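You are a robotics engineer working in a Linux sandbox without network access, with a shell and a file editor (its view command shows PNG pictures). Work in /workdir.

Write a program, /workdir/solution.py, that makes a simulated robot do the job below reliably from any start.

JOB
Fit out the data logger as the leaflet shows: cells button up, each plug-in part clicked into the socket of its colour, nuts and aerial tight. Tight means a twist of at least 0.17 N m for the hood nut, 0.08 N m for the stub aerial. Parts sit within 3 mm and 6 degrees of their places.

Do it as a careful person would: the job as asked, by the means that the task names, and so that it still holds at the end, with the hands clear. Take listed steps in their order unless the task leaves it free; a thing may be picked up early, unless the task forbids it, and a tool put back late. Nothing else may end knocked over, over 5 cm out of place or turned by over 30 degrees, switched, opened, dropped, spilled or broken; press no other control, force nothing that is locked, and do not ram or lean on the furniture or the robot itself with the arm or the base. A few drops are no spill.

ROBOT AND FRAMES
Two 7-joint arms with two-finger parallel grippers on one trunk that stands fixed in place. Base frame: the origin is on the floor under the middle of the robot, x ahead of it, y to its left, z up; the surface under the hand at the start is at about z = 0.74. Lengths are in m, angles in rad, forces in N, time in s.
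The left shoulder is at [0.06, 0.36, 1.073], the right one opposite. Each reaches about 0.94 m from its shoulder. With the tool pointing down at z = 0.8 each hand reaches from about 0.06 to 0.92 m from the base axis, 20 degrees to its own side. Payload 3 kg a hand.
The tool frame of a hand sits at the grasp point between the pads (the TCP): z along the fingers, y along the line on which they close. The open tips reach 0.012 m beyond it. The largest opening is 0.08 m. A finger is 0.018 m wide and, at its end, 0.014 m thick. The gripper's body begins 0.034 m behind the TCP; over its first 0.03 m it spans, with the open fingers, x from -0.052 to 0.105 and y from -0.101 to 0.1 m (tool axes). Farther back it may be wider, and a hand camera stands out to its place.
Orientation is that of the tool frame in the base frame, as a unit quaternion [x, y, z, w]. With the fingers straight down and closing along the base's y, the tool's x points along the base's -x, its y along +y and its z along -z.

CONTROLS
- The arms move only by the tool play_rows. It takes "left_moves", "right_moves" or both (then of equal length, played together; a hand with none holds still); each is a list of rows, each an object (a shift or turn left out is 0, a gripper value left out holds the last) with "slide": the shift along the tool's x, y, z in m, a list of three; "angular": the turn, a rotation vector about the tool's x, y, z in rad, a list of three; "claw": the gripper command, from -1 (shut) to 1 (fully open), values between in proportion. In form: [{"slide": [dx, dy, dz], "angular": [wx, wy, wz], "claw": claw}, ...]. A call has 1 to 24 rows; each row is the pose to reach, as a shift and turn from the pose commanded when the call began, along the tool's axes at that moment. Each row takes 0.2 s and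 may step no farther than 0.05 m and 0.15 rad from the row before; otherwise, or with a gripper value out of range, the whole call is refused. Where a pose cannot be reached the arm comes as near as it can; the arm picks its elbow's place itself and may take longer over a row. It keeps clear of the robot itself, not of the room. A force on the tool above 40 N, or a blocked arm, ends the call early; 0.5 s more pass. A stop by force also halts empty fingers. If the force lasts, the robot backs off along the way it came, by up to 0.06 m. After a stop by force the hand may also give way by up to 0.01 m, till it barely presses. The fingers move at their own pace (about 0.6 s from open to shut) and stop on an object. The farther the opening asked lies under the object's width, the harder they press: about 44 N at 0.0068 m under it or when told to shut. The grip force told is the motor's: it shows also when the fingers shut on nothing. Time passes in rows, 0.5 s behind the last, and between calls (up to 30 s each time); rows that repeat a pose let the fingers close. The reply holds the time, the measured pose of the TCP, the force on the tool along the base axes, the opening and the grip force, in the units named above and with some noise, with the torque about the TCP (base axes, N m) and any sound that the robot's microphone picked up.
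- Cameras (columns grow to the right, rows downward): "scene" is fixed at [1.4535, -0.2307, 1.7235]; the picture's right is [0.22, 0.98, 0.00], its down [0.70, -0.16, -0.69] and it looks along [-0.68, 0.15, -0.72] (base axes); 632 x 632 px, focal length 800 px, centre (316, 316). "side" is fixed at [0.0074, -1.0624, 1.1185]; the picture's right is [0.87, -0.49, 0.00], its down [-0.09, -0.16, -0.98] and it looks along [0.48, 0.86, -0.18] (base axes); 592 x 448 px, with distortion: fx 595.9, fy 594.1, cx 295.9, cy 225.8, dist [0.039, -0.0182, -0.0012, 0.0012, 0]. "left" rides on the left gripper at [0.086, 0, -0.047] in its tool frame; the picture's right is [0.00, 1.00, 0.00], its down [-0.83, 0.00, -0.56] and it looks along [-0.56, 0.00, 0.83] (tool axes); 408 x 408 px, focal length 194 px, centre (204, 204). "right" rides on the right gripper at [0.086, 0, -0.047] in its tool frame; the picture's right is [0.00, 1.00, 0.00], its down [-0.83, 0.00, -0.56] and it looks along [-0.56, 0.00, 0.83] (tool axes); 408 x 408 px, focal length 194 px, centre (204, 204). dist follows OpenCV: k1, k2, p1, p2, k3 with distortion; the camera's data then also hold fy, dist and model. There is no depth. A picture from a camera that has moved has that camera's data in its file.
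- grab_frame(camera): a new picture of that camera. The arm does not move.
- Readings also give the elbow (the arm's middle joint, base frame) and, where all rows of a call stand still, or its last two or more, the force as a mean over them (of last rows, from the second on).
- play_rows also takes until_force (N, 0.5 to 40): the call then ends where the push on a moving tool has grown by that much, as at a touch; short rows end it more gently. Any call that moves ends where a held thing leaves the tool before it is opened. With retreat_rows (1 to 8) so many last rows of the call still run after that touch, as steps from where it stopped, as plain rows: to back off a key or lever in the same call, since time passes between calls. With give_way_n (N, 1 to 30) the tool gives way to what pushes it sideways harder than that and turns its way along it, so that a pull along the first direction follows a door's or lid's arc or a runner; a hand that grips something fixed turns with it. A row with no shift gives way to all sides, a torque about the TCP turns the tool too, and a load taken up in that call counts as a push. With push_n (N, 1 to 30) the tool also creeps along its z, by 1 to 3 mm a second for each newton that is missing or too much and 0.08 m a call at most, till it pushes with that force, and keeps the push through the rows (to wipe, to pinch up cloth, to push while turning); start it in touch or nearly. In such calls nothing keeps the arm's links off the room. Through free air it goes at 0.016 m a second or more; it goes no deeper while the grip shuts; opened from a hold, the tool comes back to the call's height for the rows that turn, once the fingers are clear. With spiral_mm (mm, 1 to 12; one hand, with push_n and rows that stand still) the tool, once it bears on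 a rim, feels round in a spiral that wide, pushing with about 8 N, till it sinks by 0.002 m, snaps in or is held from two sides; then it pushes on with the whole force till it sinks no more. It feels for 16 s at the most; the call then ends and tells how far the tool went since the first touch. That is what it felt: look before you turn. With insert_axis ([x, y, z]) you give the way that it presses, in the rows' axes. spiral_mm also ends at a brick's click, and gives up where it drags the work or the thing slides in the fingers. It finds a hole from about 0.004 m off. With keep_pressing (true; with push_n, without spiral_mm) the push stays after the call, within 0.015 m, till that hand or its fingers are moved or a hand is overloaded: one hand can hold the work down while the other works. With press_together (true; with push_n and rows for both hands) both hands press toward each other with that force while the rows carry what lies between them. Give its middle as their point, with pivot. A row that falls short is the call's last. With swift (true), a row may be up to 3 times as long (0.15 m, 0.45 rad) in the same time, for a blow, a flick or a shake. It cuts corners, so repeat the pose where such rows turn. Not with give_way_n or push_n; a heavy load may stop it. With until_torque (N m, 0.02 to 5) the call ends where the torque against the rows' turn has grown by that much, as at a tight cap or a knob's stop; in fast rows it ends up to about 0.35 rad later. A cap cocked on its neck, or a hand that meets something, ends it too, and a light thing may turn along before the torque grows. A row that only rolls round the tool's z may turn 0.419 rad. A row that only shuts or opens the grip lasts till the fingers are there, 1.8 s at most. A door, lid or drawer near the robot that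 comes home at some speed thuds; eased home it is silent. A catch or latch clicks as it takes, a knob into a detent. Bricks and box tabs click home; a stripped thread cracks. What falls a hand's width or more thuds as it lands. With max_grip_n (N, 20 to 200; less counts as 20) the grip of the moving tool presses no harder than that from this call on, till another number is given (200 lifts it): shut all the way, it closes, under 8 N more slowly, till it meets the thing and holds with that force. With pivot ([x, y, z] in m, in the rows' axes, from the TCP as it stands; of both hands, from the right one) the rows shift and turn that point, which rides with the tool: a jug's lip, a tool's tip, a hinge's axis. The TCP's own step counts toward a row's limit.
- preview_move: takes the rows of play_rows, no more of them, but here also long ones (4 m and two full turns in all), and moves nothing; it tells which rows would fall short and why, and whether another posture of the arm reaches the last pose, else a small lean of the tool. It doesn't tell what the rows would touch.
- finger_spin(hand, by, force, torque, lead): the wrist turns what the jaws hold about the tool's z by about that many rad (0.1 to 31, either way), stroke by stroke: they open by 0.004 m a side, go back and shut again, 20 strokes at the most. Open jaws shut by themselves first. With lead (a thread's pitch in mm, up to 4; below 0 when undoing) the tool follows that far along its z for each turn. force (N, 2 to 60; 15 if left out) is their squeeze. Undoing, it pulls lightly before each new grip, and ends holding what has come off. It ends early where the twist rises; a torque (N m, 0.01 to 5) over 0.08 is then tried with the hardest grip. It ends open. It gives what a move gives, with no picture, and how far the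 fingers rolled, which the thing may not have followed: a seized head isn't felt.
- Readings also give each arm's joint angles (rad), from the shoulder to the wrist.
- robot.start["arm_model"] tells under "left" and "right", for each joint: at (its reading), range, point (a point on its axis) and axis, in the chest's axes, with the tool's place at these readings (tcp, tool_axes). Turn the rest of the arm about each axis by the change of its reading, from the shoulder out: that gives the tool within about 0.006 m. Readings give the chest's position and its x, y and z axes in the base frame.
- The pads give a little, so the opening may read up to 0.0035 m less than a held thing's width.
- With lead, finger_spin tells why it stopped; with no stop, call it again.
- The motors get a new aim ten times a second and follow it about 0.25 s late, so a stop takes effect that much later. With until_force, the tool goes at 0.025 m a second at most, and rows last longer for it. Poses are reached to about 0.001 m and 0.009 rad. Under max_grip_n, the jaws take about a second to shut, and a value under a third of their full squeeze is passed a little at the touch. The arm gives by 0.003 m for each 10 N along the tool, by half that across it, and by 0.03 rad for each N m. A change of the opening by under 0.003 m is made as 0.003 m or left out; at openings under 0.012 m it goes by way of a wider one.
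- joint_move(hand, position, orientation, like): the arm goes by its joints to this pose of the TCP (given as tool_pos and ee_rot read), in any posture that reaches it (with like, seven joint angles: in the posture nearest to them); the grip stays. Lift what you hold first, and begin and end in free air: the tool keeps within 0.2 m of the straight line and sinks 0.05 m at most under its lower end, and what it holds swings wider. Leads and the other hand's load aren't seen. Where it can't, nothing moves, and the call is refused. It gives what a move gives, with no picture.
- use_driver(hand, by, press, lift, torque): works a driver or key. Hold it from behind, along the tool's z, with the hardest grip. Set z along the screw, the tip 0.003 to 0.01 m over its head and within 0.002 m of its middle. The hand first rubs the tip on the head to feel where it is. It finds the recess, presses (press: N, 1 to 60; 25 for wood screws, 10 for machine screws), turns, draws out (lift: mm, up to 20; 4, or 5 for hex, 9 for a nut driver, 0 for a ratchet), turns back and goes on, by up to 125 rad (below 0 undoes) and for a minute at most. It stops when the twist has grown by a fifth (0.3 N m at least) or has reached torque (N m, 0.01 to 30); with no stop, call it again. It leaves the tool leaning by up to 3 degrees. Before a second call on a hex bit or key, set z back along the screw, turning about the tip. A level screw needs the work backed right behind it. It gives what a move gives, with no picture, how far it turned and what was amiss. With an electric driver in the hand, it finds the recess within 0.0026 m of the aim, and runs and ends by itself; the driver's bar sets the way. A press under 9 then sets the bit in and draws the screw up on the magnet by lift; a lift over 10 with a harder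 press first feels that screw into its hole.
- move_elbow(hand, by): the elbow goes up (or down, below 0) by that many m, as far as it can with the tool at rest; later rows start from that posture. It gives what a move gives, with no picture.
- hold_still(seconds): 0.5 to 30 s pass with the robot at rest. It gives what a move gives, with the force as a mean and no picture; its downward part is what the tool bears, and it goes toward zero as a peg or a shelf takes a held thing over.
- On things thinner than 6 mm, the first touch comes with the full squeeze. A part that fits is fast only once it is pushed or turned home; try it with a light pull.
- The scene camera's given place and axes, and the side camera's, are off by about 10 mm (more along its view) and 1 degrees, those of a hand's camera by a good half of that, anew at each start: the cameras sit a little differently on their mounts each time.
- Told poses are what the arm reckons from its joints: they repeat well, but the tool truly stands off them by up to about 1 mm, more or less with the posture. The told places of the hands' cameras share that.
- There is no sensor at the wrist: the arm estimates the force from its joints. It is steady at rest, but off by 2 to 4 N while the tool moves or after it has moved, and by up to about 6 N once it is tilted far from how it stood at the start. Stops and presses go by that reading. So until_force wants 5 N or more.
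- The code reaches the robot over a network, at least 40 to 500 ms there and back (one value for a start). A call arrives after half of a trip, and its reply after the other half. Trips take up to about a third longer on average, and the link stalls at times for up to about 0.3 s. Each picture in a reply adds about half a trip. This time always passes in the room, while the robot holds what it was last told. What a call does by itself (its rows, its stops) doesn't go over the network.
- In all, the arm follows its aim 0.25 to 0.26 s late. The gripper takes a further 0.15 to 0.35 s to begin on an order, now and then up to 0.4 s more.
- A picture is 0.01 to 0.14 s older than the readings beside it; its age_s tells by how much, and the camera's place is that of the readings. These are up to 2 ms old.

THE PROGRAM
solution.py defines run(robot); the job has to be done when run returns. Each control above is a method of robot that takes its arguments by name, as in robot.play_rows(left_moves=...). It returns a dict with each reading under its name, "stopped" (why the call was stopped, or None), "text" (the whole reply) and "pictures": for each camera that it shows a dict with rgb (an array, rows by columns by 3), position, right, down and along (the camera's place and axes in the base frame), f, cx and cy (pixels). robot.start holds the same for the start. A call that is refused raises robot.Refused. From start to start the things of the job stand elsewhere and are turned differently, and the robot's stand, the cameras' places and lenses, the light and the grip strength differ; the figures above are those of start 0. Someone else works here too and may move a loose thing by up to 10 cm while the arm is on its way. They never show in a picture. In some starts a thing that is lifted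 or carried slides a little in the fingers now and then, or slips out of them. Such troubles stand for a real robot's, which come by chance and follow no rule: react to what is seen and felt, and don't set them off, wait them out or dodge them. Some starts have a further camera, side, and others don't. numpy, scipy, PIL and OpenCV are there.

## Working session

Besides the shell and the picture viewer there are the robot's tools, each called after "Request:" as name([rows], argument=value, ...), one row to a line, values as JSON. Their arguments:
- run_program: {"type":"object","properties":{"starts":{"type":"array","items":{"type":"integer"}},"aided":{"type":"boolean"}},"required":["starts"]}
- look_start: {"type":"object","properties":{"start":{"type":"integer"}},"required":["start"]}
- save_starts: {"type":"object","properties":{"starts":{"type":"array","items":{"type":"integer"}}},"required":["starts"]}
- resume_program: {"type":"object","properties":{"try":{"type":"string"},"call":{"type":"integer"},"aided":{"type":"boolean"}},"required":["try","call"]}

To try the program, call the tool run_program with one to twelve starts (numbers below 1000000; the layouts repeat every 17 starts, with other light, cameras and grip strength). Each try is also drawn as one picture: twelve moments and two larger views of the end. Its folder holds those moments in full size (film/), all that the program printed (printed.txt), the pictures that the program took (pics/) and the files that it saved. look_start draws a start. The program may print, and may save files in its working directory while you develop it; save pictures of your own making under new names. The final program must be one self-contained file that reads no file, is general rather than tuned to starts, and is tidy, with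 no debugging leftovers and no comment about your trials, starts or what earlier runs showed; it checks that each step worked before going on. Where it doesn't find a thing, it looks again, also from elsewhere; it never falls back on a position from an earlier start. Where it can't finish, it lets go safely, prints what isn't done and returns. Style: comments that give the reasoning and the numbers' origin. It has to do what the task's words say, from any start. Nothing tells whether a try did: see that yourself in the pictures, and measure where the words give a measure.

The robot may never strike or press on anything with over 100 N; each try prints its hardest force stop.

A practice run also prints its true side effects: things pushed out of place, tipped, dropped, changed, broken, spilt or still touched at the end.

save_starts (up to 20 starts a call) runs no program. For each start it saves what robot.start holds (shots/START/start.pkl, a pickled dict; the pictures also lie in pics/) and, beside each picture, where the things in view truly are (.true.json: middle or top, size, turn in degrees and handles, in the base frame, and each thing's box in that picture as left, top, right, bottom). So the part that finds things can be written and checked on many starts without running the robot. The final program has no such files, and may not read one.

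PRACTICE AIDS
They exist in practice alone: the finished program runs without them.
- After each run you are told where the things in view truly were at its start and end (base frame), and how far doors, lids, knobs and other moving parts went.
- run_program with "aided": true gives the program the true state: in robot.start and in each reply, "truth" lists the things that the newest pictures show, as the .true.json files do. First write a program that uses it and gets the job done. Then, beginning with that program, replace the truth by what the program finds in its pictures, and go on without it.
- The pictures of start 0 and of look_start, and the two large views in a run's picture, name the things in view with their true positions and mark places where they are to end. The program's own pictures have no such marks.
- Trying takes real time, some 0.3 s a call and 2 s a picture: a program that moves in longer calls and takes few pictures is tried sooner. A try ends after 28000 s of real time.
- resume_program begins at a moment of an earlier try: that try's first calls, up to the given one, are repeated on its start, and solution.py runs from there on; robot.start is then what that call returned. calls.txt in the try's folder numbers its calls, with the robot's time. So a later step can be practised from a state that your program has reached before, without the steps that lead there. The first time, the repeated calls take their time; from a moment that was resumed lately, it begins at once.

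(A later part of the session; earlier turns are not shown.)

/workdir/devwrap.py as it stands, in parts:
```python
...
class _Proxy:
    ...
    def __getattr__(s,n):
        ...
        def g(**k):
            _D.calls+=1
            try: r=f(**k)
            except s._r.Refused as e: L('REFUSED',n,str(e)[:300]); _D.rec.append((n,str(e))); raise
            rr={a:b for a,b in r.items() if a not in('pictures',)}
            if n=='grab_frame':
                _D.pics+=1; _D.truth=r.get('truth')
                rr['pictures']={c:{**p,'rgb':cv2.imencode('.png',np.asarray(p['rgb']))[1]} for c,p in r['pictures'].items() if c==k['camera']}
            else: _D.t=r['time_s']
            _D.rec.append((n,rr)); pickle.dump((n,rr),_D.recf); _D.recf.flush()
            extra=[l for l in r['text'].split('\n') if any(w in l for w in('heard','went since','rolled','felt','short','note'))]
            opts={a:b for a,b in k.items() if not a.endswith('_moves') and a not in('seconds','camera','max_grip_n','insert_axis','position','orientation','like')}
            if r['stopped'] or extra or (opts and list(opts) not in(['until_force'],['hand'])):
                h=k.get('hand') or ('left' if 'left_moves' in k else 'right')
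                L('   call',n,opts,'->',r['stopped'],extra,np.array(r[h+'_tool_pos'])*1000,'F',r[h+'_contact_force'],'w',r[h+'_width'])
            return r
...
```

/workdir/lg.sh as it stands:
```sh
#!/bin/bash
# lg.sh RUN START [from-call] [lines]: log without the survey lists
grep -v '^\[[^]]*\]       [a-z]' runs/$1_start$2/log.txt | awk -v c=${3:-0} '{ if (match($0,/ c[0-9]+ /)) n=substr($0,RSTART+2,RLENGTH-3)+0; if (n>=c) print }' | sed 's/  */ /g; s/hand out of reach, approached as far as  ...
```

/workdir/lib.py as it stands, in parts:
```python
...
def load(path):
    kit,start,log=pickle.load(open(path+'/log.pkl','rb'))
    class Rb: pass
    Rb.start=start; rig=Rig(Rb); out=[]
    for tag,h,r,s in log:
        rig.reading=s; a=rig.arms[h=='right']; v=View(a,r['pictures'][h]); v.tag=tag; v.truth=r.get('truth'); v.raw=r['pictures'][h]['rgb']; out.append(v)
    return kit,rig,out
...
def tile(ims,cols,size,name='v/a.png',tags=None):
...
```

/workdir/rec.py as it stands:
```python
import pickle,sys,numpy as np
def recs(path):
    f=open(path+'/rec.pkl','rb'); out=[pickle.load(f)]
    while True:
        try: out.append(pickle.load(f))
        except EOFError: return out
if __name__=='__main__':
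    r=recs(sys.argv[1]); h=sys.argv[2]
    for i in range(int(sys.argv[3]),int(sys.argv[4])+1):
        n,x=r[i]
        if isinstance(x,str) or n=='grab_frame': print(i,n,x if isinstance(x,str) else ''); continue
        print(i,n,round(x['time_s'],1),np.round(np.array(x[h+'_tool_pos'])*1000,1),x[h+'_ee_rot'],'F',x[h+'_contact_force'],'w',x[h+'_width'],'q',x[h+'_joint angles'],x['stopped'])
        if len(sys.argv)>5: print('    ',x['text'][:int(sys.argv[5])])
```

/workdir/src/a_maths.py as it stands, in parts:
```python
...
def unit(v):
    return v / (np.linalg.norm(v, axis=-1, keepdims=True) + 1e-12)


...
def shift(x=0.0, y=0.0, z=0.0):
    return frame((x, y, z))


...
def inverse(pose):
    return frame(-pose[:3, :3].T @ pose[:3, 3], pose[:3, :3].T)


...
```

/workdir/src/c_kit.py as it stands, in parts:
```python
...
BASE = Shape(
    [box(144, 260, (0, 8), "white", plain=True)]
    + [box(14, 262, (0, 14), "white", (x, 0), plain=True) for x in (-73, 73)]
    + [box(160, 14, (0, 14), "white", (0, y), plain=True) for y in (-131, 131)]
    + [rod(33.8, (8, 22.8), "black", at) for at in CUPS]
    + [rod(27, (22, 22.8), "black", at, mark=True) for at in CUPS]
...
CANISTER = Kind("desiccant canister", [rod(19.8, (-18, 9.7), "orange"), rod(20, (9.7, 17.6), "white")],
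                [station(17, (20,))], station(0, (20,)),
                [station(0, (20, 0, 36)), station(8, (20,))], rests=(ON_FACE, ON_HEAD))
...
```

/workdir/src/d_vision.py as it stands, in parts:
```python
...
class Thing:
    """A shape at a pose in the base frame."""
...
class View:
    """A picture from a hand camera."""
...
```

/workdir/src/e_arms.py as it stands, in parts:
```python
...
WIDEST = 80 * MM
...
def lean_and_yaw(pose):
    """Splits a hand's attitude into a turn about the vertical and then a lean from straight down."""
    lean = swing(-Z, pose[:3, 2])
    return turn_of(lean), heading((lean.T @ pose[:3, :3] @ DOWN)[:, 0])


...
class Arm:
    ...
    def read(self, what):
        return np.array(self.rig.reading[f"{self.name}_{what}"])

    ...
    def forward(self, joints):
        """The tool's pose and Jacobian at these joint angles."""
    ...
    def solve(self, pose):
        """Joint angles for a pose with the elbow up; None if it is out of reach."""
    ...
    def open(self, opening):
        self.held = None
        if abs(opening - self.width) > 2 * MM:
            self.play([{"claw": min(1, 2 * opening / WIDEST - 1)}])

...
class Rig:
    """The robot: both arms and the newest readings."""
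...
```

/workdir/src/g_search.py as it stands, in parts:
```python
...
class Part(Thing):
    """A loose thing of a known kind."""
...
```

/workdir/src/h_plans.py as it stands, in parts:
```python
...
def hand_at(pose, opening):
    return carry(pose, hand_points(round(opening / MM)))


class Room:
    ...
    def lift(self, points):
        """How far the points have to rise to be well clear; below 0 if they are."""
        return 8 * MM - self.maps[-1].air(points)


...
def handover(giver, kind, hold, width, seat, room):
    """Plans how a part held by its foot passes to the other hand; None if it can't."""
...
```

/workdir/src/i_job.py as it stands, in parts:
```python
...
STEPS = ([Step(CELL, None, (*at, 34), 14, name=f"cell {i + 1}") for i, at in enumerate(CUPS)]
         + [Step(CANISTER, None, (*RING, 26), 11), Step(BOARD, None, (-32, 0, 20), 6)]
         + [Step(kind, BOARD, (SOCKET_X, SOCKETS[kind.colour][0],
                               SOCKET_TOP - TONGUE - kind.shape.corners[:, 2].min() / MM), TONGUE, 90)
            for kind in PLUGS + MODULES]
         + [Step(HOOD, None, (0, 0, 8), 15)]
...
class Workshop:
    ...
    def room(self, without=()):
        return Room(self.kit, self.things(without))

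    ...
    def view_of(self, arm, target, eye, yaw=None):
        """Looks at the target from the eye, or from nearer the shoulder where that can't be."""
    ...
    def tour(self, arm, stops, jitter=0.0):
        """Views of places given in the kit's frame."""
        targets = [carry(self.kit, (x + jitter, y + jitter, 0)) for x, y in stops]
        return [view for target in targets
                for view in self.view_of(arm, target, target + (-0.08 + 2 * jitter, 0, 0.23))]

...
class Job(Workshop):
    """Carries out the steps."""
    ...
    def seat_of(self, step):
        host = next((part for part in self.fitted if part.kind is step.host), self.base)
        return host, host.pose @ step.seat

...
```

Request:
run_program(starts=[2,9,5], aided=true)

```text
start 2: the program ran to its end; ended at 3099 s after 1525 calls; force stops 0; side effects: none; picture: runs/014_start2/film.png
truly, at the start (base frame, m): lithium cell middle [0.815, -0.075, 0.775], turned -90.0 degrees; lithium cell middle [0.815, -0.13, 0.775], turned -90.0 degrees; lithium cell middle [0.886, -0.162, 0.765], turned -160.0 degrees; lithium cell middle [0.875, -0.283, 0.765], turned 30.0 degrees; desiccant canister middle [0.734, -0.143, 0.768], turned 155.0 degrees; circuit board middle [0.807, 0.09, 0.768], turned -90.0 degrees; logger hood middle [0.7, 0.327, 0.797], turned 5.0 degrees; terminal plug middle [0.598, -0.336, 0.746], turned -6.0 degrees; terminal plug middle [0.549, -0.173, 0.756], turned 153.0 degrees; terminal plug middle [0.634, -0.086, 0.756], turned -113.0 degrees; terminal plug middle [0.587, -0.088, 0.756], turned -180.0 degrees; blade fuse middle [0.462, -0.196, 0.746], turned -179.0 degrees; memory module middle [0.519, -0.238, 0.746], turned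 -39.0 degrees; radio module middle [0.692, -0.118, 0.756], turned -13.0 degrees; hood nut middle [0.78, -0.252, 0.76], turned -18.0 degrees; hood nut middle [0.697, -0.215, 0.76], turned -158.0 degrees
truly, at the end (base frame, m): lithium cell middle [0.698, 0.13, 0.784], turned -28.0 degrees; lithium cell middle [0.697, 0.171, 0.784], turned -148.0 degrees; lithium cell middle [0.697, 0.051, 0.784], turned 40.0 degrees; lithium cell middle [0.697, 0.091, 0.784], turned -111.0 degrees; desiccant canister middle [0.698, 0.01, 0.776], turned 80.0 degrees; circuit board middle [0.807, 0.09, 0.768], turned -90.0 degrees; logger hood middle [0.7, 0.327, 0.797], turned 5.0 degrees; terminal plug middle [0.598, -0.336, 0.746], turned -6.0 degrees; terminal plug middle [0.549, -0.173, 0.756], turned 153.0 degrees; terminal plug middle [0.634, -0.086, 0.756], turned -113.0 degrees; terminal plug middle [0.587, -0.088, 0.756], turned -180.0 degrees; blade fuse middle [0.462, -0.196, 0.746], turned -179.0 degrees; memory module middle [0.519, -0.238, 0.746], turned -39.0 degrees; radio module middle [0.692, -0.118, 0.756], turned -13.0 degrees; hood nut middle [0.78, -0.252, 0.76], turned -18.0 degrees; hood nut middle [0.697, -0.215, 0.76], turned -158.0 degrees
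desiccant canister: the desiccant canister seems to have moved
desiccant canister: the desiccant canister doesn't sit in its place
desiccant canister: it found no way there; nothing moved
desiccant canister: it found no way there; nothing moved
desiccant canister: it found no way there; nothing moved
desiccant canister: it found no way there; nothing moved
desiccant canister: it found no way there; nothing moved
desiccant canister: it found no way there; nothing moved
desiccant canister: it found no way there; nothing moved
desiccant canister: it found no way there; nothing moved
desiccant canister: it found no way there; nothing moved
desiccant canister: it found no way there; nothing moved
Giving up, as too many attempts have failed. Not done: desiccant canister, circuit board, blue plug, white plug, yellow plug, red plug, radio module, memory module, fuse, hood, nut 1, nut 2, aerial.

start 9: the program ran to its end; ended at 2892 s after 1521 calls; force stops 0; side effects: none; picture: runs/014_start9/film.png
truly, at the start (base frame, m): lithium cell middle [0.765, -0.125, 0.775], turned -90.0 degrees; lithium cell middle [0.765, -0.18, 0.775], turned -90.0 degrees; lithium cell middle [0.82, -0.237, 0.765], turned -91.0 degrees; lithium cell middle [0.777, -0.316, 0.775], turned 152.0 degrees; desiccant canister middle [0.727, -0.344, 0.75], turned 176.0 degrees; circuit board middle [0.757, 0.04, 0.768], turned -90.0 degrees; logger hood middle [0.639, 0.365, 0.797], turned -179.0 degrees; terminal plug middle [0.604, -0.385, 0.746], turned -100.0 degrees; terminal plug middle [0.567, -0.135, 0.756], turned 26.0 degrees; terminal plug middle [0.5, -0.147, 0.756], turned -132.0 degrees; terminal plug middle [0.408, -0.218, 0.746], turned 19.0 degrees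; blade fuse middle [0.489, -0.218, 0.756], turned 89.0 degrees; memory module middle [0.511, -0.341, 0.749], turned 156.0 degrees; radio module middle [0.669, -0.148, 0.756], turned 67.0 degrees; hood nut middle [0.667, -0.211, 0.76], turned -96.0 degrees; hood nut middle [0.737, -0.229, 0.76], turned -71.0 degrees
truly, at the end (base frame, m): lithium cell middle [0.647, 0.08, 0.784], turned -74.0 degrees; lithium cell middle [0.647, 0.04, 0.784], turned -68.0 degrees; lithium cell middle [0.647, 0.0, 0.784], turned -66.0 degrees; lithium cell middle [0.648, 0.12, 0.784], turned -135.0 degrees; desiccant canister middle [0.647, -0.04, 0.776], turned -120.0 degrees; circuit board middle [0.757, 0.04, 0.768], turned -90.0 degrees; logger hood middle [0.639, 0.365, 0.797], turned -179.0 degrees; terminal plug middle [0.604, -0.385, 0.746], turned -100.0 degrees; terminal plug middle [0.567, -0.135, 0.756], turned 26.0 degrees; terminal plug middle [0.5, -0.147, 0.756], turned -132.0 degrees; terminal plug middle [0.408, -0.218, 0.746], turned 19.0 degrees; blade fuse middle [0.489, -0.218, 0.756], turned 89.0 degrees; memory module middle [0.511, -0.341, 0.749], turned 156.0 degrees; radio module middle [0.669, -0.148, 0.756], turned 67.0 degrees; hood nut middle [0.667, -0.211, 0.76], turned -96.0 degrees; hood nut middle [0.737, -0.229, 0.76], turned -71.0 degrees
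cell 2: the right arm has no clear way
desiccant canister: it found no way there; nothing moved
desiccant canister: the desiccant canister doesn't sit in its place
desiccant canister: the left arm fell short
desiccant canister: it found no way there; nothing moved
desiccant canister: it found no way there; nothing moved
desiccant canister: it found no way there; nothing moved
desiccant canister: it found no way there; nothing moved
desiccant canister: it found no way there; nothing moved
desiccant canister: it found no way there; nothing moved
desiccant canister: it found no way there; nothing moved
desiccant canister: it found no way there; nothing moved
desiccant canister: it found no way there; nothing moved
Giving up, as too many attempts have failed. Not done: desiccant canister, circuit board, blue plug, white plug, yellow plug, red plug, radio module, memory module, fuse, hood, nut 1, nut 2, aerial.

start 5: the program ran to its end; ended at 3322 s after 1653 calls; force stops 0; side effects: none; picture: runs/014_start5/film.png
truly, at the start (base frame, m): lithium cell middle [0.783, -0.039, 0.775], turned -149.0 degrees; lithium cell middle [0.765, -0.13, 0.775], turned -90.0 degrees; lithium cell middle [0.855, -0.188, 0.765], turned 63.0 degrees; lithium cell middle [0.747, -0.206, 0.775], turned 76.0 degrees; desiccant canister middle [0.705, -0.24, 0.768], turned -90.0 degrees; circuit board middle [0.757, 0.09, 0.768], turned -90.0 degrees; logger hood middle [0.661, 0.358, 0.797], turned -6.0 degrees; terminal plug middle [0.647, -0.285, 0.746], turned -78.0 degrees; terminal plug middle [0.507, -0.182, 0.756], turned -139.0 degrees; terminal plug middle [0.579, -0.181, 0.756], turned 85.0 degrees; terminal plug middle [0.466, -0.112, 0.746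], turned -7.0 degrees; blade fuse middle [0.563, -0.101, 0.756], turned -45.0 degrees; memory module middle [0.389, -0.252, 0.746], turned 168.0 degrees; radio module middle [0.711, -0.101, 0.756], turned 106.0 degrees; hood nut middle [0.64, -0.206, 0.76], turned 148.0 degrees; hood nut middle [0.643, -0.118, 0.76], turned 0.0 degrees
truly, at the end (base frame, m): lithium cell middle [0.648, 0.09, 0.784], turned -106.0 degrees; lithium cell middle [0.647, 0.17, 0.784], turned -34.0 degrees; lithium cell middle [0.647, 0.051, 0.784], turned -67.0 degrees; lithium cell middle [0.647, 0.13, 0.784], turned 126.0 degrees; desiccant canister middle [0.646, 0.011, 0.776], turned -88.0 degrees; circuit board middle [0.579, 0.09, 0.776], turned -90.0 degrees; logger hood middle [0.661, 0.358, 0.797], turned -6.0 degrees; terminal plug middle [0.647, -0.285, 0.746], turned -78.0 degrees; terminal plug middle [0.507, -0.182, 0.756], turned -139.0 degrees; terminal plug middle [0.579, -0.181, 0.756], turned 85.0 degrees; terminal plug middle [0.573, 0.093, 0.786], turned 90.0 degrees; blade fuse middle [0.564, -0.101, 0.756], turned -45.0 degrees; memory module middle [0.389, -0.252, 0.746], turned 168.0 degrees; radio module middle [0.711, -0.101, 0.756], turned 106.0 degrees; hood nut middle [0.64, -0.206, 0.76], turned 148.0 degrees; hood nut middle [0.723, -0.154, 0.76], turned -5.0 degrees
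blue plug: the blue plug doesn't sit in its place
blue plug: it found no way there; nothing moved
blue plug: it found no way there; nothing moved
blue plug: it found no way there; nothing moved
blue plug: it found no way there; nothing moved
blue plug: it found no way there; nothing moved
blue plug: it found no way there; nothing moved
blue plug: it found no way there; nothing moved
blue plug: it found no way there; nothing moved
blue plug: it found no way there; nothing moved
blue plug: it found no way there; nothing moved
Giving up, as too many attempts have failed. Not done: blue plug, white plug, yellow plug, red plug, radio module, memory module, fuse, hood, nut 1, nut 2, aerial.
```

```bash
cd /workdir; ./lg.sh 014 2 0 400 | awk '/STEP desiccant/{f=1} f' | head -30; echo; ./lg.sh 014 9 0 400 | awk '/STEP cell 2/{f=1} f' | grep -v "track\|inspect" | head -40
```

```text
[ 589.0 c298 p63] STEP desiccant canister cpu 77
[ 610.3 c309 p66] inspect 3 desiccant canister [ 733.9 -142.4 767.7] q 0.61 ERR [-0.1 0.6 -0.5] tilt 0/0 moved 0.4
[ 610.3 c309 p66] pick desiccant canister right fit cost 0.0/0.0 yaw 44 lean 0 w 20/29 at [ 733.9 -142.4 784.7]
[ 618.4 c313 p67] track desiccant canister moved [-0.5 -0.4 -0. 0. -0. -0. ] q -0.63 ERR [-45.6 -88.8 7.5] tilt 0/90
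[ 618.4 c313 p67] TROUBLE in pick : the desiccant canister seems to have moved
[ 674.4 c346 p77] survey 13 of 13
[ 674.4 c346 p77] STEP desiccant canister cpu 96
[ 704.8 c355 p80] inspect 3 desiccant canister [778.9 -54.1 759.7] q 0.65 ERR [-0.1 -0.3 -0.3] tilt 90/90 moved 0.5
[ 704.8 c355 p80] pick desiccant canister right give cost 2.0/0.4 yaw 64 lean 0 w 20/29 at [775. -62.2 765.2]
[ 714.2 c359 p81] track desiccant canister moved [ 0.1 0.6 -0.3 -0. 0. -0.2] q 0.66 ERR [-0.1 0.4 -0.7] tilt 90/90
[ 722.0 c363 p81] picked w 0.0187
[ 739.2 c373 p83] track desiccant canister moved [ 0.2 0.1 -0.1 0. 1.4 0. ] q 0.27 ERR [-0. -0.1 0.3] tilt 46/45
[ 739.2 c373 p83] track desiccant canister moved [-0.2 0.3 -0.1 0. 0.4 -0.1] q 0.28 ERR [-0.2 0.1 0.6] tilt 45/45
[ 750.5 c379 p83] handed over w 0.0189
[ 764.6 c386 p84] track desiccant canister moved [-1.3 0.2 1.4 -0.2 -0.4 -0. ] q 0.36 ERR [-0.4 -1.9 -0.7] tilt 1/1
[ 764.6 c386 p84] track desiccant canister moved [-1.1 0.2 1.3 -0.1 -0.1 -0. ] q 0.35 ERR [-0.4 -1.7 -0.6] tilt 0/1
[ 772.4 c389 p84] call play_rows {'push_n': 28} -> None [] [697.7 9.9 793.4] F [-11.6, 2.2, 27.4] w 0.0189
[ 772.4 c389 p84] press: before [ 0.2 -0.2 -1. ] after [ 1.2 -1.2 -1.3]
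[ 777.2 c393 p85] track desiccant canister moved [ 0.9 -0.3 -1.2 -0.6 -0.9 0. ] q -0.13 ERR [-0.6 -0.2 -1.1] tilt 1/0
[ 777.2 c393 p85] TROUBLE in confirm : the desiccant canister doesn't sit in its place
[1009.9 c507 p121] REFUSED joint_move it found no way there; nothing moved
[1009.9 c507 p121] TROUBLE in travel : it found no way there; nothing moved
[1242.3 c620 p157] REFUSED joint_move it found no way there; nothing moved
[1242.3 c620 p157] TROUBLE in travel : it found no way there; nothing moved
[1474.8 c733 p193] REFUSED joint_move it found no way there; nothing moved
[1474.8 c733 p193] TROUBLE in travel : it found no way there; nothing moved
[1707.5 c846 p229] REFUSED joint_move it found no way there; nothing moved
[1707.5 c846 p229] TROUBLE in travel : it found no way there; nothing moved
[1938.0 c959 p265] REFUSED joint_move it found no way there; nothing moved
[1938.0 c959 p265] TROUBLE in travel : it found no way there; nothing moved

[ 174.3 c88 p25] STEP cell 2 cpu 39
[ 184.4 c92 p26] TROUBLE in travel : the right arm has no clear way
[ 234.0 c124 p36] survey 16 of 16
[ 234.0 c124 p36] STEP cell 2 cpu 58
[ 269.8 c135 p39] pick cell right fit cost 0.2/0.0 yaw 38 lean 0 w 26/35 at [ 765. -124.8 794.9]
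[ 288.1 c145 p40] picked w 0.0249
[ 302.7 c153 p41] call play_rows {'push_n': 28} -> None [] [648.1 81.5 803.2] F [-5.0, 1.0, 27.3] w 0.0246
[ 302.7 c153 p41] press: before [ 0.3 0.4 -0.2] after [ 2.7 3. -3.4]
[ 307.2 c157 p42] FITTED cell 2 [ 0.4 -0.3 -1.6]
[ 307.2 c157 p42] STEP cell 3 cpu 65
[ 326.9 c169 p45] pick cell right fit cost 0.0/0.0 yaw 35 lean 0 w 26/35 at [ 765.2 -179.8 794.8]
[ 341.8 c177 p46] picked w 0.0249
[ 354.8 c185 p47] call play_rows {'push_n': 28} -> None [] [648.5 41.1 802.6] F [-4.0, 0.1, 26.9] w 0.0249
[ 354.8 c185 p47] press: before [0.5 0.8 0.1] after [ 2.9 2.8 -3. ]
[ 359.3 c189 p48] FITTED cell 3 [ 0.6 -0.2 -1.2]
[ 359.3 c189 p48] STEP cell 4 cpu 69
[ 377.5 c201 p51] pick cell right fit cost 0.0/0.0 yaw 32 lean 0 w 26/35 at [ 820. -236.7 784.5]
[ 394.0 c209 p52] picked w 0.0252
[ 406.3 c215 p53] call play_rows {'push_n': 28} -> None [] [648.5 1.5 801.4] F [-5.7, 1.6, 26.5] w 0.0252
[ 406.3 c215 p53] press: before [ 0.4 0.3 -1.1] after [ 2.8 2.4 -4.7]
[ 410.7 c219 p54] FITTED cell 4 [ 0.1 -0. -1.3]
[ 410.7 c219 p54] STEP desiccant canister cpu 72
[ 429.3 c231 p57] pick desiccant canister right give cost 2.9/1.1 yaw -93 lean 0 w 20/29 at [ 727.6 -336.1 754.7]
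[ 446.4 c239 p58] picked w 0.0186
[ 448.1 c241 p58] REFUSED joint_move it found no way there; nothing moved
[ 448.1 c241 p58] TROUBLE in travel : it found no way there; nothing moved
[ 460.0 c248 p59] call play_rows {'until_force': 8} -> stopped in row 2 (right hand): the force on the tool changed by as much as was asked; the commanded pose now lies on the row's line, as far along as the tool got [] [413.2 53.
[ 462.5 c250 p59] parked desiccant canister [420.2 60. 748.5] q 0.62 ERR [ -0.9 -0.2 -32.5] tilt 90/90
[ 514.5 c283 p69] survey 13 of 13
[ 514.5 c283 p69] STEP desiccant canister cpu 90
[ 544.0 c293 p72] pick desiccant canister right give cost 1.7/0.1 yaw 45 lean 0 w 20/29 at [412.3 52.6 754.5]
[ 563.2 c302 p73] picked w 0.0186
[ 588.6 c316 p75] handed over w 0.0189
[ 606.8 c324 p76] call play_rows {'push_n': 28} -> None [] [647. -40.6 789.5] F [-12.1, 3.8, 27.8] w 0.0189
[ 606.8 c324 p76] press: before [-0.2 -0.7 -1.1] after [ 0.2 -2. -3.3]
[ 611.6 c328 p77] TROUBLE in confirm : the desiccant canister doesn't sit in its place
[ 661.1 c360 p87] survey 13 of 13
[ 661.1 c360 p87] STEP desiccant canister cpu 110
[ 688.1 c367 p88] TROUBLE in travel : the left arm fell short
[ 935.8 c496 p128] REFUSED joint_move it found no way there; nothing moved
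```

```bash
cd /workdir; ./lg.sh 014 5 0 400 | awk '/STEP desiccant/{f=1} f' | head -62
```

```text
[ 403.6 c215 p48] STEP desiccant canister cpu 61
[ 423.5 c226 p51] inspect 3 desiccant canister [ 704.8 -239.8 767.2] q 0.60 ERR [-0.2 0.2 -1. ] tilt 0/0 moved 0.4
[ 423.5 c226 p51] pick desiccant canister right fit cost 0.1/0.0 yaw 57 lean 0 w 20/29 at [ 704.8 -239.8 784.2]
[ 431.6 c230 p52] track desiccant canister moved [-0. 0.4 0.1 0. -0. -0.4] q 0.65 ERR [-0.2 0.6 -1. ] tilt 0/0
[ 438.9 c234 p52] picked w 0.019
[ 446.1 c239 p53] track desiccant canister moved [-1.1 0.2 -0.2 -0.1 -0.7 -0. ] q 0.40 ERR [-0. 0.5 -0.6] tilt 0/1
[ 446.1 c239 p53] track desiccant canister moved [-0.9 0.2 -0.2 -0.1 -0.2 -0. ] q 0.39 ERR [-0.1 0.4 -0.6] tilt 0/1
[ 451.4 c241 p53] call play_rows {'until_force': 8} -> stopped in row 2 (right hand): the force on the tool changed by as much as was asked; the commanded pose now lies on the row's line, as far along as the tool got [] [645.6 10.
[ 454.7 c242 p53] call play_rows {'push_n': 28} -> None [] [646.9 10.7 791.8] F [-9.2, -5.8, 27.4] w 0.019
[ 454.7 c242 p53] press: before [-0.1 0.7 -0.5] after [ 1.2 1.3 -0.8]
[ 459.6 c246 p54] track desiccant canister moved [-0.5 -0. -0.2 -0.1 -0.3 0. ] q 0.08 ERR [-0.4 -0.6 -0.5] tilt 0/0
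[ 459.6 c246 p54] FITTED desiccant canister [-0.5 -0. -0.2]
[ 459.6 c246 p54] STEP circuit board cpu 63
[ 484.3 c259 p57] inspect 3 circuit board [757.2 89.8 762.6] q 0.48 ERR [ 0.2 -0.2 0.2] tilt 0/0 moved 0.8
[ 484.3 c259 p57] pick circuit board left fit cost 1.4/1.2 yaw -90 lean 0 w 12/22 at [751.3 115.8 778.6]
[ 492.6 c263 p58] track circuit board moved [-0.3 0.3 -0.7 -0.2 0. 0. ] q 0.52 ERR [-0.1 0. -0.5] tilt 0/0
[ 500.0 c267 p58] picked w 0.0122
[ 507.1 c272 p59] track circuit board moved [ 0.2 -0.1 0.5 0.4 -0. 0.2] q 0.42 ERR [-0.3 -0.5 0.2] tilt 0/1
[ 507.1 c272 p59] track circuit board moved [ 0.2 -0.1 0.5 0.3 -0.1 0.2] q 0.41 ERR [-0.3 -0.5 0.1] tilt 0/1
[ 514.5 c275 p59] call play_rows {'push_n': 15} -> None [] [572.5 115.5 786.5] F [-5.3, 0.1, 14.0] w 0.0122
[ 514.5 c275 p59] press: before [-0.4 -0.6 -0.2] after [-0.1 -0.8 -0.2]
[ 530.6 c287 p62] track circuit board moved [-0.3 -1.1 -0.4 -0.3 0.7 -0.3] q 0.42 ERR [ 0.3 -0.6 -0.5] tilt 1/0
[ 530.6 c287 p62] FITTED circuit board [-0.3 -1.1 0. ]
[ 530.6 c287 p62] STEP blue plug cpu 67
[ 549.8 c299 p65] inspect 3 blue plug [ 465.9 -111.4 745.5] q 0.54 ERR [-0.1 0.6 -0.5] tilt 90/90 moved 1.0
[ 549.8 c299 p65] pick blue plug right move cost 7.5/3.3 yaw -7 lean 0 w 25/34 at [ 461.9 -110.9 754.5]
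[ 556.3 c303 p66] track blue plug moved [ 0.2 -0. 0.1 -0. -0. 0.2] q 0.56 ERR [ 0.1 0.6 -0.5] tilt 90/90
[ 563.6 c307 p66] picked w 0.0241
[ 569.1 c310 p67] track blue plug moved [-2. 0.3 1.3 0.1 1.3 0. ] q 0.59 ERR [-1. -0.1 -1.7] tilt 90/90
[ 569.1 c310 p67] track blue plug moved [-2.3 0.3 1.5 0.1 0.1 0. ] q 0.59 ERR [-1.2 0.2 -1.9] tilt 90/90
[ 573.4 c312 p67] call play_rows {'until_force': 8} -> stopped in row 2 (right hand): the force on the tool changed by as much as was asked; the commanded pose now lies on the row's line, as far along as the tool got [] [424.6 55.
[ 576.3 c314 p67] parked blue plug [419.9 59.8 744.6] q 0.59 ERR [ 0.9 -1.2 -31.4] tilt 90/90
[ 576.3 c314 p67] STEP blue plug cpu 69
[ 593.7 c325 p70] inspect 3 blue plug [421.3 58.9 745.8] q 0.58 ERR [ 0.3 -0.1 -0.2] tilt 90/90 moved 2.1
[ 593.7 c325 p70] pick blue plug right give cost 2.1/0.3 yaw 45 lean 0 w 11/24 at [411. 48.5 753.2]
[ 604.8 c330 p71] track blue plug moved [-0.3 -0.7 -0.1 0. -0. -0.1] q 0.48 ERR [-0. -0.8 -0.3] tilt 90/90
[ 612.2 c334 p71] picked w 0.0099
[ 627.2 c342 p73] track blue plug moved [ 0.1 -0.1 -0.5 -0. 2.8 -0. ] q 0.39 ERR [ 0. -1.2 0.5] tilt 48/45
[ 627.2 c342 p73] track blue plug moved [ 0.4 -0.1 -0.1 -0. -0. 0. ] q 0.32 ERR [ 0. -1.1 -0.1] tilt 45/45
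[ 638.1 c348 p73] handed over w 0.0116
[ 648.8 c353 p74] track blue plug moved [-0.9 0. 0.7 0.1 0.7 -0.1] q 0.24 ERR [ 0.1 -1.7 -1.6] tilt 1/1
[ 648.8 c353 p74] track blue plug moved [-0.9 0. 0.7 0.1 0. -0.1] q 0.24 ERR [ 0.1 -1.7 -1.6] tilt 0/1
[ 652.9 c355 p74] call play_rows {'until_force': 8} -> stopped in row 2 (left hand): the force on the tool changed by as much as was asked; the commanded pose now lies on the row's line, as far along as the tool got [] [572.4 93.9
[ 656.3 c356 p74] call play_rows {'push_n': 28} -> None ['heard: snap'] [573.5 92.4 796. ] F [-10.9, 3.1, 26.8] w 0.0116
[ 656.3 c356 p74] press: before [0.1 0.4 5.1] after [ 1.3 -1.1 -0.6]
[ 661.2 c360 p75] track blue plug moved [ 0.7 0.4 1.1 -1.5 0.2 0. ] q 0.07 ERR [ 0. -0.1 0.1] tilt 2/0
[ 661.2 c360 p75] TROUBLE in confirm : the blue plug doesn't sit in its place
[ 927.2 c491 p116] REFUSED joint_move it found no way there; nothing moved
[ 927.2 c491 p116] TROUBLE in travel : it found no way there; nothing moved
[1196.2 c620 p157] REFUSED joint_move it found no way there; nothing moved
[1196.2 c620 p157] TROUBLE in travel : it found no way there; nothing moved
[1460.7 c749 p198] REFUSED joint_move it found no way there; nothing moved
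[1460.7 c749 p198] TROUBLE in travel : it found no way there; nothing moved
[1725.8 c878 p239] REFUSED joint_move it found no way there; nothing moved
[1725.8 c878 p239] TROUBLE in travel : it found no way there; nothing moved
[1986.1 c1007 p280] REFUSED joint_move it found no way there; nothing moved
[1986.1 c1007 p280] TROUBLE in travel : it found no way there; nothing moved
[2251.7 c1136 p321] REFUSED joint_move it found no way there; nothing moved
[2251.7 c1136 p321] TROUBLE in travel : it found no way there; nothing moved
[2519.1 c1265 p362] REFUSED joint_move it found no way there; nothing moved
[2519.1 c1265 p362] TROUBLE in travel : it found no way there; nothing moved
[2784.9 c1394 p403] REFUSED joint_move it found no way there; nothing moved
```

```bash
cd /workdir; python rec.py runs/014_start2 left 498 507 | cut -c1-170 | grep -v "hold_still\|grab"; python rec.py runs/014_start2 right 498 507 | cut -c1-170| grep -v "hold_still\|grab"; echo; python rec.py runs/014_start9 right 239 242 | cut -c1-170;python rec.py runs/014_start9 left 240 240 | cut -c1-170; echo;  python rec.py runs/014_start9 right 88 92 | cut -c1-170; echo; python rec.py runs/014_start9 left 360 367 | cut -c1-190; ./lg.sh 014 9 360 8
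```

```text
498 joint_move 999.7 [340.  470.  980.1] [0.0, 1.0, -0.001, 0.0] F [0.2, -1.3, -0.2] w 0.08 q [-0.363, -0.681, -0.012, 2.948, -0.009, 0.873, -0.368] None
501 joint_move 1004.2 [340.  469.9 980. ] [0.0, 1.0, -0.001, 0.0] F [-0.5, -1.9, -1.0] w 0.08 q [-0.363, -0.681, -0.012, 2.95, -0.009, 0.873, -0.367] None
504 joint_move 1008.4 [340.  469.8 980. ] [0.0, 1.0, -0.001, 0.0] F [0.4, -1.7, -1.1] w 0.08 q [-0.363, -0.681, -0.012, 2.95, -0.009, 0.873, -0.367] None
507 joint_move 1015.1 [713.8 392.7 944.9] [0.0, 1.0, -0.001, 0.0] F [-1.3, -3.6, -0.8] w 0.08 q [-0.063, 0.452, 0.014, 1.777, -0.007, 0.913, -0.045] None
498 joint_move 999.7 [ 714.3 -309.6  933. ] [0.001, 1.0, 0.003, 0.0] F [0.3, 1.5, -2.3] w 0.0798 q [0.079, 0.473, -0.002, 1.775, 0.007, 0.892, 0.073] None
501 joint_move 1004.2 [ 565.  -318.9  933.5] [0.001, 1.0, 0.001, 0.001] F [2.6, 1.3, -0.2] w 0.0798 q [0.084, 0.082, -0.002, 2.36, 0.003, 0.698, 0.08] None
504 joint_move 1008.4 [ 414.6 -318.2  932.7] [0.001, 1.0, 0.001, 0.001] F [1.4, 1.6, -2.4] w 0.0798 q [0.101, -0.337, 0.017, 2.84, 0.012, 0.637, 0.108] None
507 joint_move 1015.1 [ 415.1 -318.4  932.9] [0.001, 1.0, 0.001, 0.0] F [0.1, 3.2, -0.1] w 0.0798 q [0.099, -0.335, 0.017, 2.836, 0.012, 0.639, 0.108] None

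239 play_rows 446.4 [ 727.1 -336.7  779.6] [0.728, 0.685, -0.001, -0.001] F [-0.8, 1.2, -0.4] w 0.0186 q [0.047, 0.775, -0.014, 1.71, 0.017, 0.658, 1.656] None
240 play_rows 448.1 [ 727.  -336.9  805.3] [0.728, 0.685, -0.001, -0.001] F [-0.8, 1.2, -1.1] w 0.0186 q [0.051, 0.723, -0.017, 1.726, 0.019, 0.695, 1.655] None
241 play_rows 450.1 [ 726.9 -336.4  875. ] [0.728, 0.685, -0.001, -0.001] F [0.6, 2.4, -1.0] w 0.0186 q [0.059, 0.595, -0.026, 1.74, 0.021, 0.808, 1.655] None
242 joint_move 453.3 [413.7  53.6 861.1] [-0.38, 0.925, -0.002, -0.002] F [0.0, 1.7, -0.3] w 0.0186 q [0.836, 0.326, 0.026, 2.239, -0.017, 0.581, 0.096] None
240 play_rows 448.1 [339.9 469.9 979.7] [-0.001, 1.0, 0.0, 0.0] F [-0.9, -0.5, 0.9] w 0.0801 q [-0.367, -0.679, -0.01, 2.948, -0.009, 0.873, -0.367] None

88 grab_frame 
89 play_rows 180.2 [645.7 119.3 831.7] [0.708, -0.706, 0.002, 0.004] F [0.3, 1.2, 0.7] w 0.0798 q [0.665, 0.962, 0.031, 1.204, -0.037, 0.984, -0.869] None
90 joint_move 183.1 [ 797.  -126.3  846.3] [0.001, 1.0, 0.002, -0.001] F [1.4, 0.5, 0.2] w 0.0798 q [0.311, 1.005, -0.007, 1.086, 0.012, 1.051, 0.302] None
91 hold_still 184.4 [ 797.  -126.2  846.5] [0.0, 1.0, 0.002, -0.001] F [1.1, 0.6, -0.1] w 0.0798 q [0.311, 1.005, -0.007, 1.086, 0.012, 1.051, 0.302] None
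92 grab_frame 

360 joint_move 679.1 [705.6 434.5 878.8] [0.001, 0.991, 0.001, 0.131] F [-2.1, 0.3, 1.1] w 0.0801 q [-0.126, 0.473, 0.01, 2.035, 0.065, 0.372, -0.175] None
361 hold_still 680.5 [705.4 434.7 879. ] [0.001, 0.991, 0.001, 0.131] F [-2.1, 0.3, 1.0] w 0.0801 q [-0.127, 0.473, 0.01, 2.035, 0.065, 0.372, -0.175] None
362 grab_frame 
363 play_rows 682.6 [705.1 434.9 908.3] [0.001, 0.991, 0.001, 0.131] F [-1.1, 1.0, 0.5] w 0.0801 q [-0.124, 0.414, 0.009, 2.037, 0.061, 0.429, -0.171] None
364 joint_move 685.5 [745.2 347.5 856.1] [0.25, 0.933, 0.066, -0.25] F [1.0, -0.8, 1.7] w 0.0801 q [0.086, 1.052, -0.003, 0.941, -0.211, 1.63, -0.401] None
365 play_rows 686.8 [745.1 347.1 830.6] [0.25, 0.933, 0.067, -0.249] F [-1.8, -0.1, 10.5] w 0.0798 q [0.086, 1.091, -0.003, 0.937, -0.211, 1.593, -0.393] None
366 play_rows 688.1 [745.2 347.1 830.6] [0.25, 0.933, 0.066, -0.248] F [-4.3, -1.5, 21.4] w 0.0798 q [0.084, 1.091, -0.003, 0.937, -0.211, 1.592, -0.393] None
367 joint_move 691.0 [652.8 288.7 940.9] [0.258, 0.966, 0.001, 0.001] F [-0.7, -0.4, 1.4] w 0.0801 q [0.086, 0.3, 0.037, 2.025, -0.016, 0.815, -0.391] None
[ 661.1 c360 p87] survey 13 of 13
[ 661.1 c360 p87] STEP desiccant canister cpu 110
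[ 688.1 c367 p88] TROUBLE in travel : the left arm fell short
[ 935.8 c496 p128] REFUSED joint_move it found no way there; nothing moved
[ 935.8 c496 p128] TROUBLE in travel : it found no way there; nothing moved
[1180.7 c624 p168] REFUSED joint_move it found no way there; nothing moved
[1180.7 c624 p168] TROUBLE in travel : it found no way there; nothing moved
[1425.2 c752 p208] REFUSED joint_move it found no way there; nothing moved
```

```bash
cd /workdir; cat >> lib.py <<'EOF'
from rec import recs
def replay(path,upto=10**9):
    """views of a dev run, by call number; mounts from the first state file"""
    import os
    r=recs(path)
    class Rb: start=r[0]
    rig=Rig(Rb); st=pickle.load(open(sorted(glob.glob(path+'/state*.pkl'))[0],'rb'))
    for a,d in zip(rig.arms,st['arms']): a.mount=d['mount']; a.light=d['light']
    out={}
    for i,(n,x) in enumerate(r[1:upto+1],1):
        if isinstance(x,str): continue
        if n=='grab_frame':
            (h,p),=x['pictures'].items(); p={**p,'rgb':cv2.imdecode(p['rgb'],1)}
            v=View(rig.arms[h=='right'],p); v.raw=p['rgb']; v.truth=x.get('truth'); v.call=i; out[i]=v
        else: rig.reading=x
    rig.kit=st['base']
    return rig,out
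def state(path,call):
    f=[f for f in sorted(glob.glob(path+'/state*.pkl')) if int(f[-8:-4])<=call][-1]
    st=pickle.load(open(f,'rb')); K=[s.kind for s in STEPS]
    w=Job.__new__(Job); w.base=Thing(BASE,st['base']); w.todo=list(STEPS[len(STEPS)-st['todo']:])
    def mk(i,p,m): q=Part(K[i],p); q.moves=m; return q
    w.loose=[mk(*x[:3]) for x in st['loose']]; w.fitted=[mk(*x[:3]) for x in st['fitted']]
    return w
EOF
python - <<'EOF'
from lib import *
rig,vs=replay('runs/014_start5',365)
ims=[vs[c].raw[::-1,::-1,::-1] for c in (215,246,353,360)if c in vs]
print(list(vs))
rig2,v2=replay('runs/014_start2',395)
ims+=[v2[c].raw[::-1,::-1,::-1] for c in (386,393)]
tile(ims,3,408)
EOF
```

```text
[2, 6, 9, 12, 15, 19, 22, 25, 28, 32, 35, 38, 41, 45, 48, 51, 54, 57, 60, 63, 68, 71, 75, 84, 91, 97, 100, 103, 107, 116, 123, 127, 130, 133, 137, 146, 153, 159, 162, 165, 171, 180, 189, 192, 195, 199, 208, 215, 220, 223, 226, 230, 239, 246, 253, 256, 259, 263, 272, 279, 284, 287, 291, 296, 299, 303, 310, 319, 322, 325, 330, 340, 342, 353, 360, 365]
```

View /workdir/v/a.png

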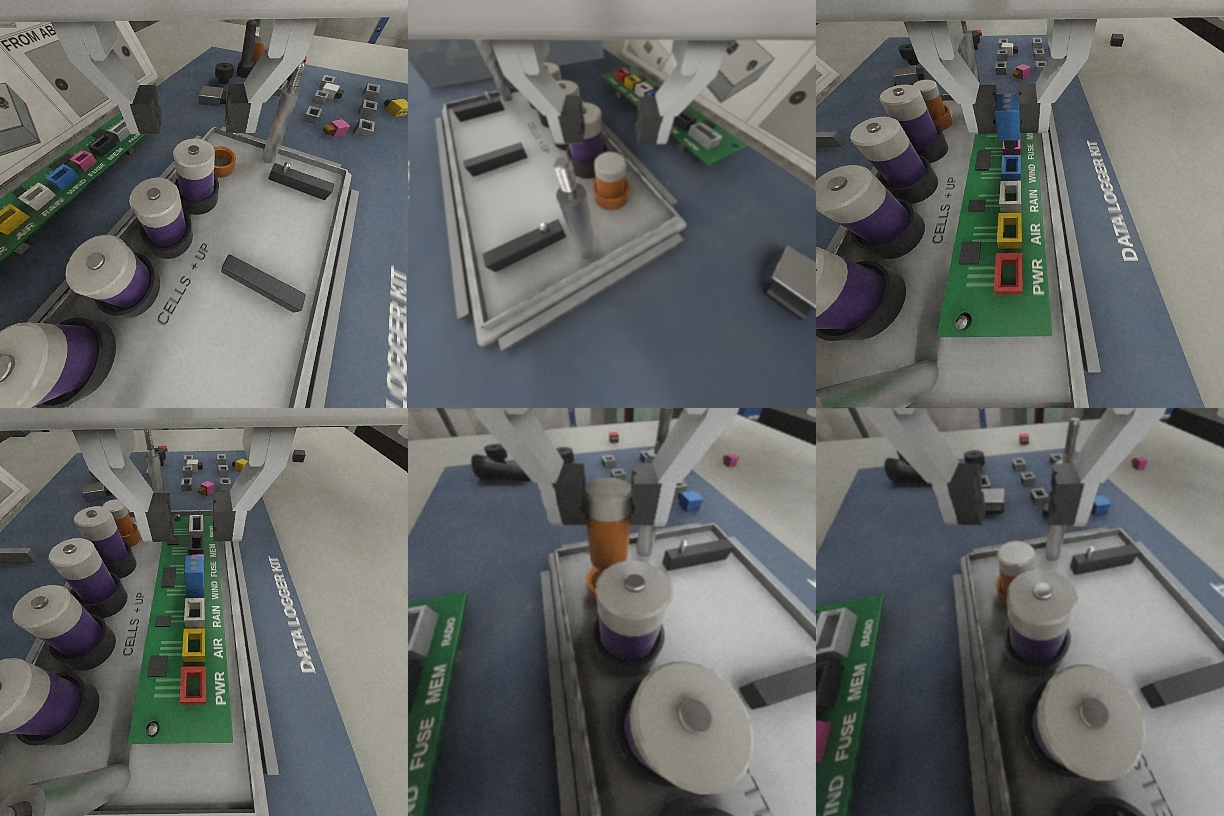

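```bash
cd /workdir; grep -A16 "c360 p87.*survey" runs/014_start9/log.txt | cut -c1-100 | grep -i "canister\|survey"; grep -n "STEP\|TROUBLE" runs/014_start9/log.txt | sed -n 8,14p; python - <<'EOF'
from lib import *
rig,vs=replay('runs/014_start9',372)
ims=[vs[c].raw[::-1,::-1,::-1] for c in list(vs)[-3:]]
tile(ims,3,408,'v/b.png',tags=list(vs)[-3:])
EOF
```

```text
[ 661.1 c360 p87]   survey 13 of 13
[ 661.1 c360 p87]       desiccant canister [668.9 382.9 769.5] tilt 164 q 0.23
[ 661.1 c360 p87] STEP desiccant canister cpu 110
77:[ 448.1 c241 p58] TROUBLE in travel : it found no way there; nothing moved
84:[ 514.5 c283 p69] STEP desiccant canister cpu 90
97:[ 611.6 c328 p77] TROUBLE in confirm : the desiccant canister doesn't sit in its place
100:[ 661.1 c360 p87] STEP desiccant canister cpu 110
101:[ 688.1 c367 p88] TROUBLE in travel : the left arm fell short
103:[ 935.8 c496 p128] TROUBLE in travel : it found no way there; nothing moved
105:[1180.7 c624 p168] TROUBLE in travel : it found no way there; nothing moved
```

View /workdir/v/b.png

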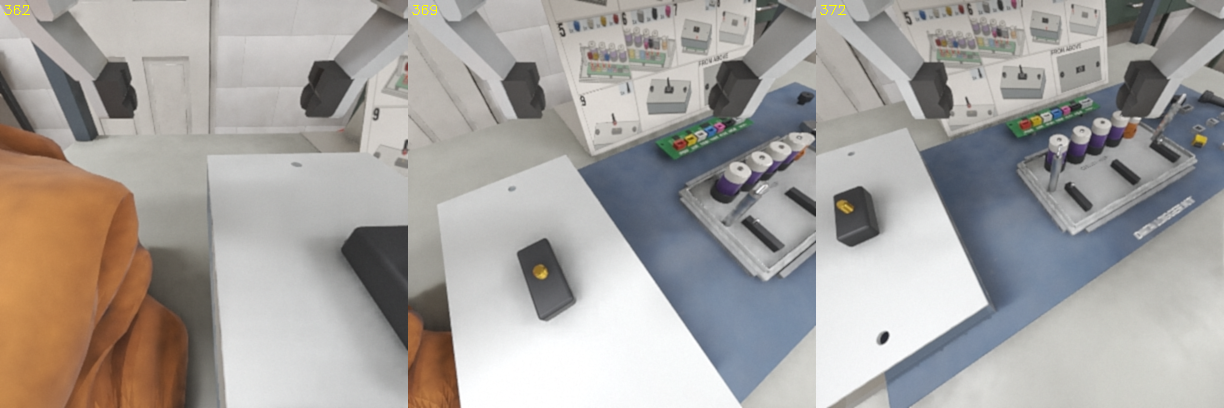

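```bash
cd /workdir; sed -i "s/_D.rec.append((n,str(e))); raise/L('   args',k); pickle.dump((n,str(e)),_D.recf); raise/" devwrap.py; cat > t11.py <<'EOF'
from lib import *
def setup(path,call):
    r=recs(path); w=state(path,call)
    class Rb: start=r[0]
    w.rig=Rig(Rb); w.arms=w.rig.arms
    st=pickle.load(open(sorted(glob.glob(path+'/state*.pkl'))[0],'rb'))
    for a,d in zip(w.arms,st['arms']): a.mount=d['mount']; a.light=d['light']
    w.rig.reading=[x for n,x in r[1:call+1] if n!='grab_frame' and not isinstance(x,str)][-1]
    return w
def arc(a,goal):
    q0,q1=a.read('joint angles'),a.solve(goal); P=np.array([a.forward(q)[0][:3,3] for q in np.linspace(q0,q1,30)])
    d=unit(P[-1]-P[0]); off=(P-P[0])-np.outer((P-P[0])@d,d)
    print('goal',goal[:3,3]*1000,lean_and_yaw(goal),'\n',q0,q1,'dev',np.linalg.norm(off,axis=1).max(),'sink',min(P[0,2],P[-1,2])-P[:,2].min())
if __name__=='__main__':
    w=setup('runs/014_start2',506); R=w.arms[1]
    w.travel=lambda a,g,o=None: arc(a,g); w.look=lambda a:None
    w.tour(R,[(-0.27,-0.18)],0.04)
    w=setup('runs/014_start9',240); R=w.arms[1]
    w2=state('runs/014_start9',360)
    for p in w2.loose:
        if p.kind.is_large: print(p.name,p.pose)
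    part=[p for p in w.loose if p.kind is CANISTER][0]; w.loose.remove(part)
    hold=inverse(R.pose)@shift(z=0.051)@part.pose
    h=handover(R,CANISTER,hold,R.width,w.seat_of(w.todo[0])[1],w.room()); arc(R,h.offer)
    w=setup('runs/014_start9',92); R=w.arms[1]
    def tr(a,g,o=None):
        arc(a,g); print(w.room().lift(hand_at(g,WIDEST)),[a.solve(shift(z=z)@g) for z in (0.02,0.05,0.1)])
    w.travel=tr; w.look=lambda a:None
    t=np.array([0.765,-0.125,0.775]); w.view_of(R,t,t+(0.03,0,0.135))
EOF
python t11.py
```

```text
goal [500.51 -48.62 912.13] (array([0.  , 0.26, 0.  ]), np.float64(0.0)) 
 [ 0.1  -0.34  0.02  2.84  0.01  0.64  0.11] [0.57 0.3  0.   2.07 0.17 1.   0.47] dev 0.03155642676382118 sink 0.0
circuit board [[ 1.    0.    0.    0.76]
 [-0.    1.   -0.    0.04]
 [-0.    0.    1.    0.76]
 [ 0.    0.    0.    1.  ]]
hood [[ 1.    0.   -0.    0.25]
 [-0.    1.    0.    0.06]
 [ 0.   -0.    1.    0.74]
 [ 0.    0.    0.    1.  ]]
goal [420.   0. 870.] (array([0.79, 0.  , 0.  ]), np.float64(1.5739371331952348)) 
 [ 0.05  0.72 -0.02  1.73  0.02  0.69  1.66] [ 0.68  0.21  0.03  2.44  1.71  0.57 -2.43] dev 0.058442963722978254 sink 0.0
goal [ 788.59 -199.45  834.57] (array([0.26, 0.  , 0.  ]), np.float64(-1.5707963267948966)) 
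 [ 0.31  1.   -0.01  1.09  0.01  1.05  0.3 ] [0.16 0.89 0.01 1.35 0.32 0.88 1.54] dev 0.001581857392144938 sink 0.0
-0.014008144450626377 [array([0.16, 0.85, 0.01, 1.36, 0.32, 0.91, 1.55]), array([0.16, 0.81, 0.01, 1.36, 0.31, 0.95, 1.56]), array([0.16, 0.74, 0.01, 1.34, 0.3 , 1.03, 1.59])]
```

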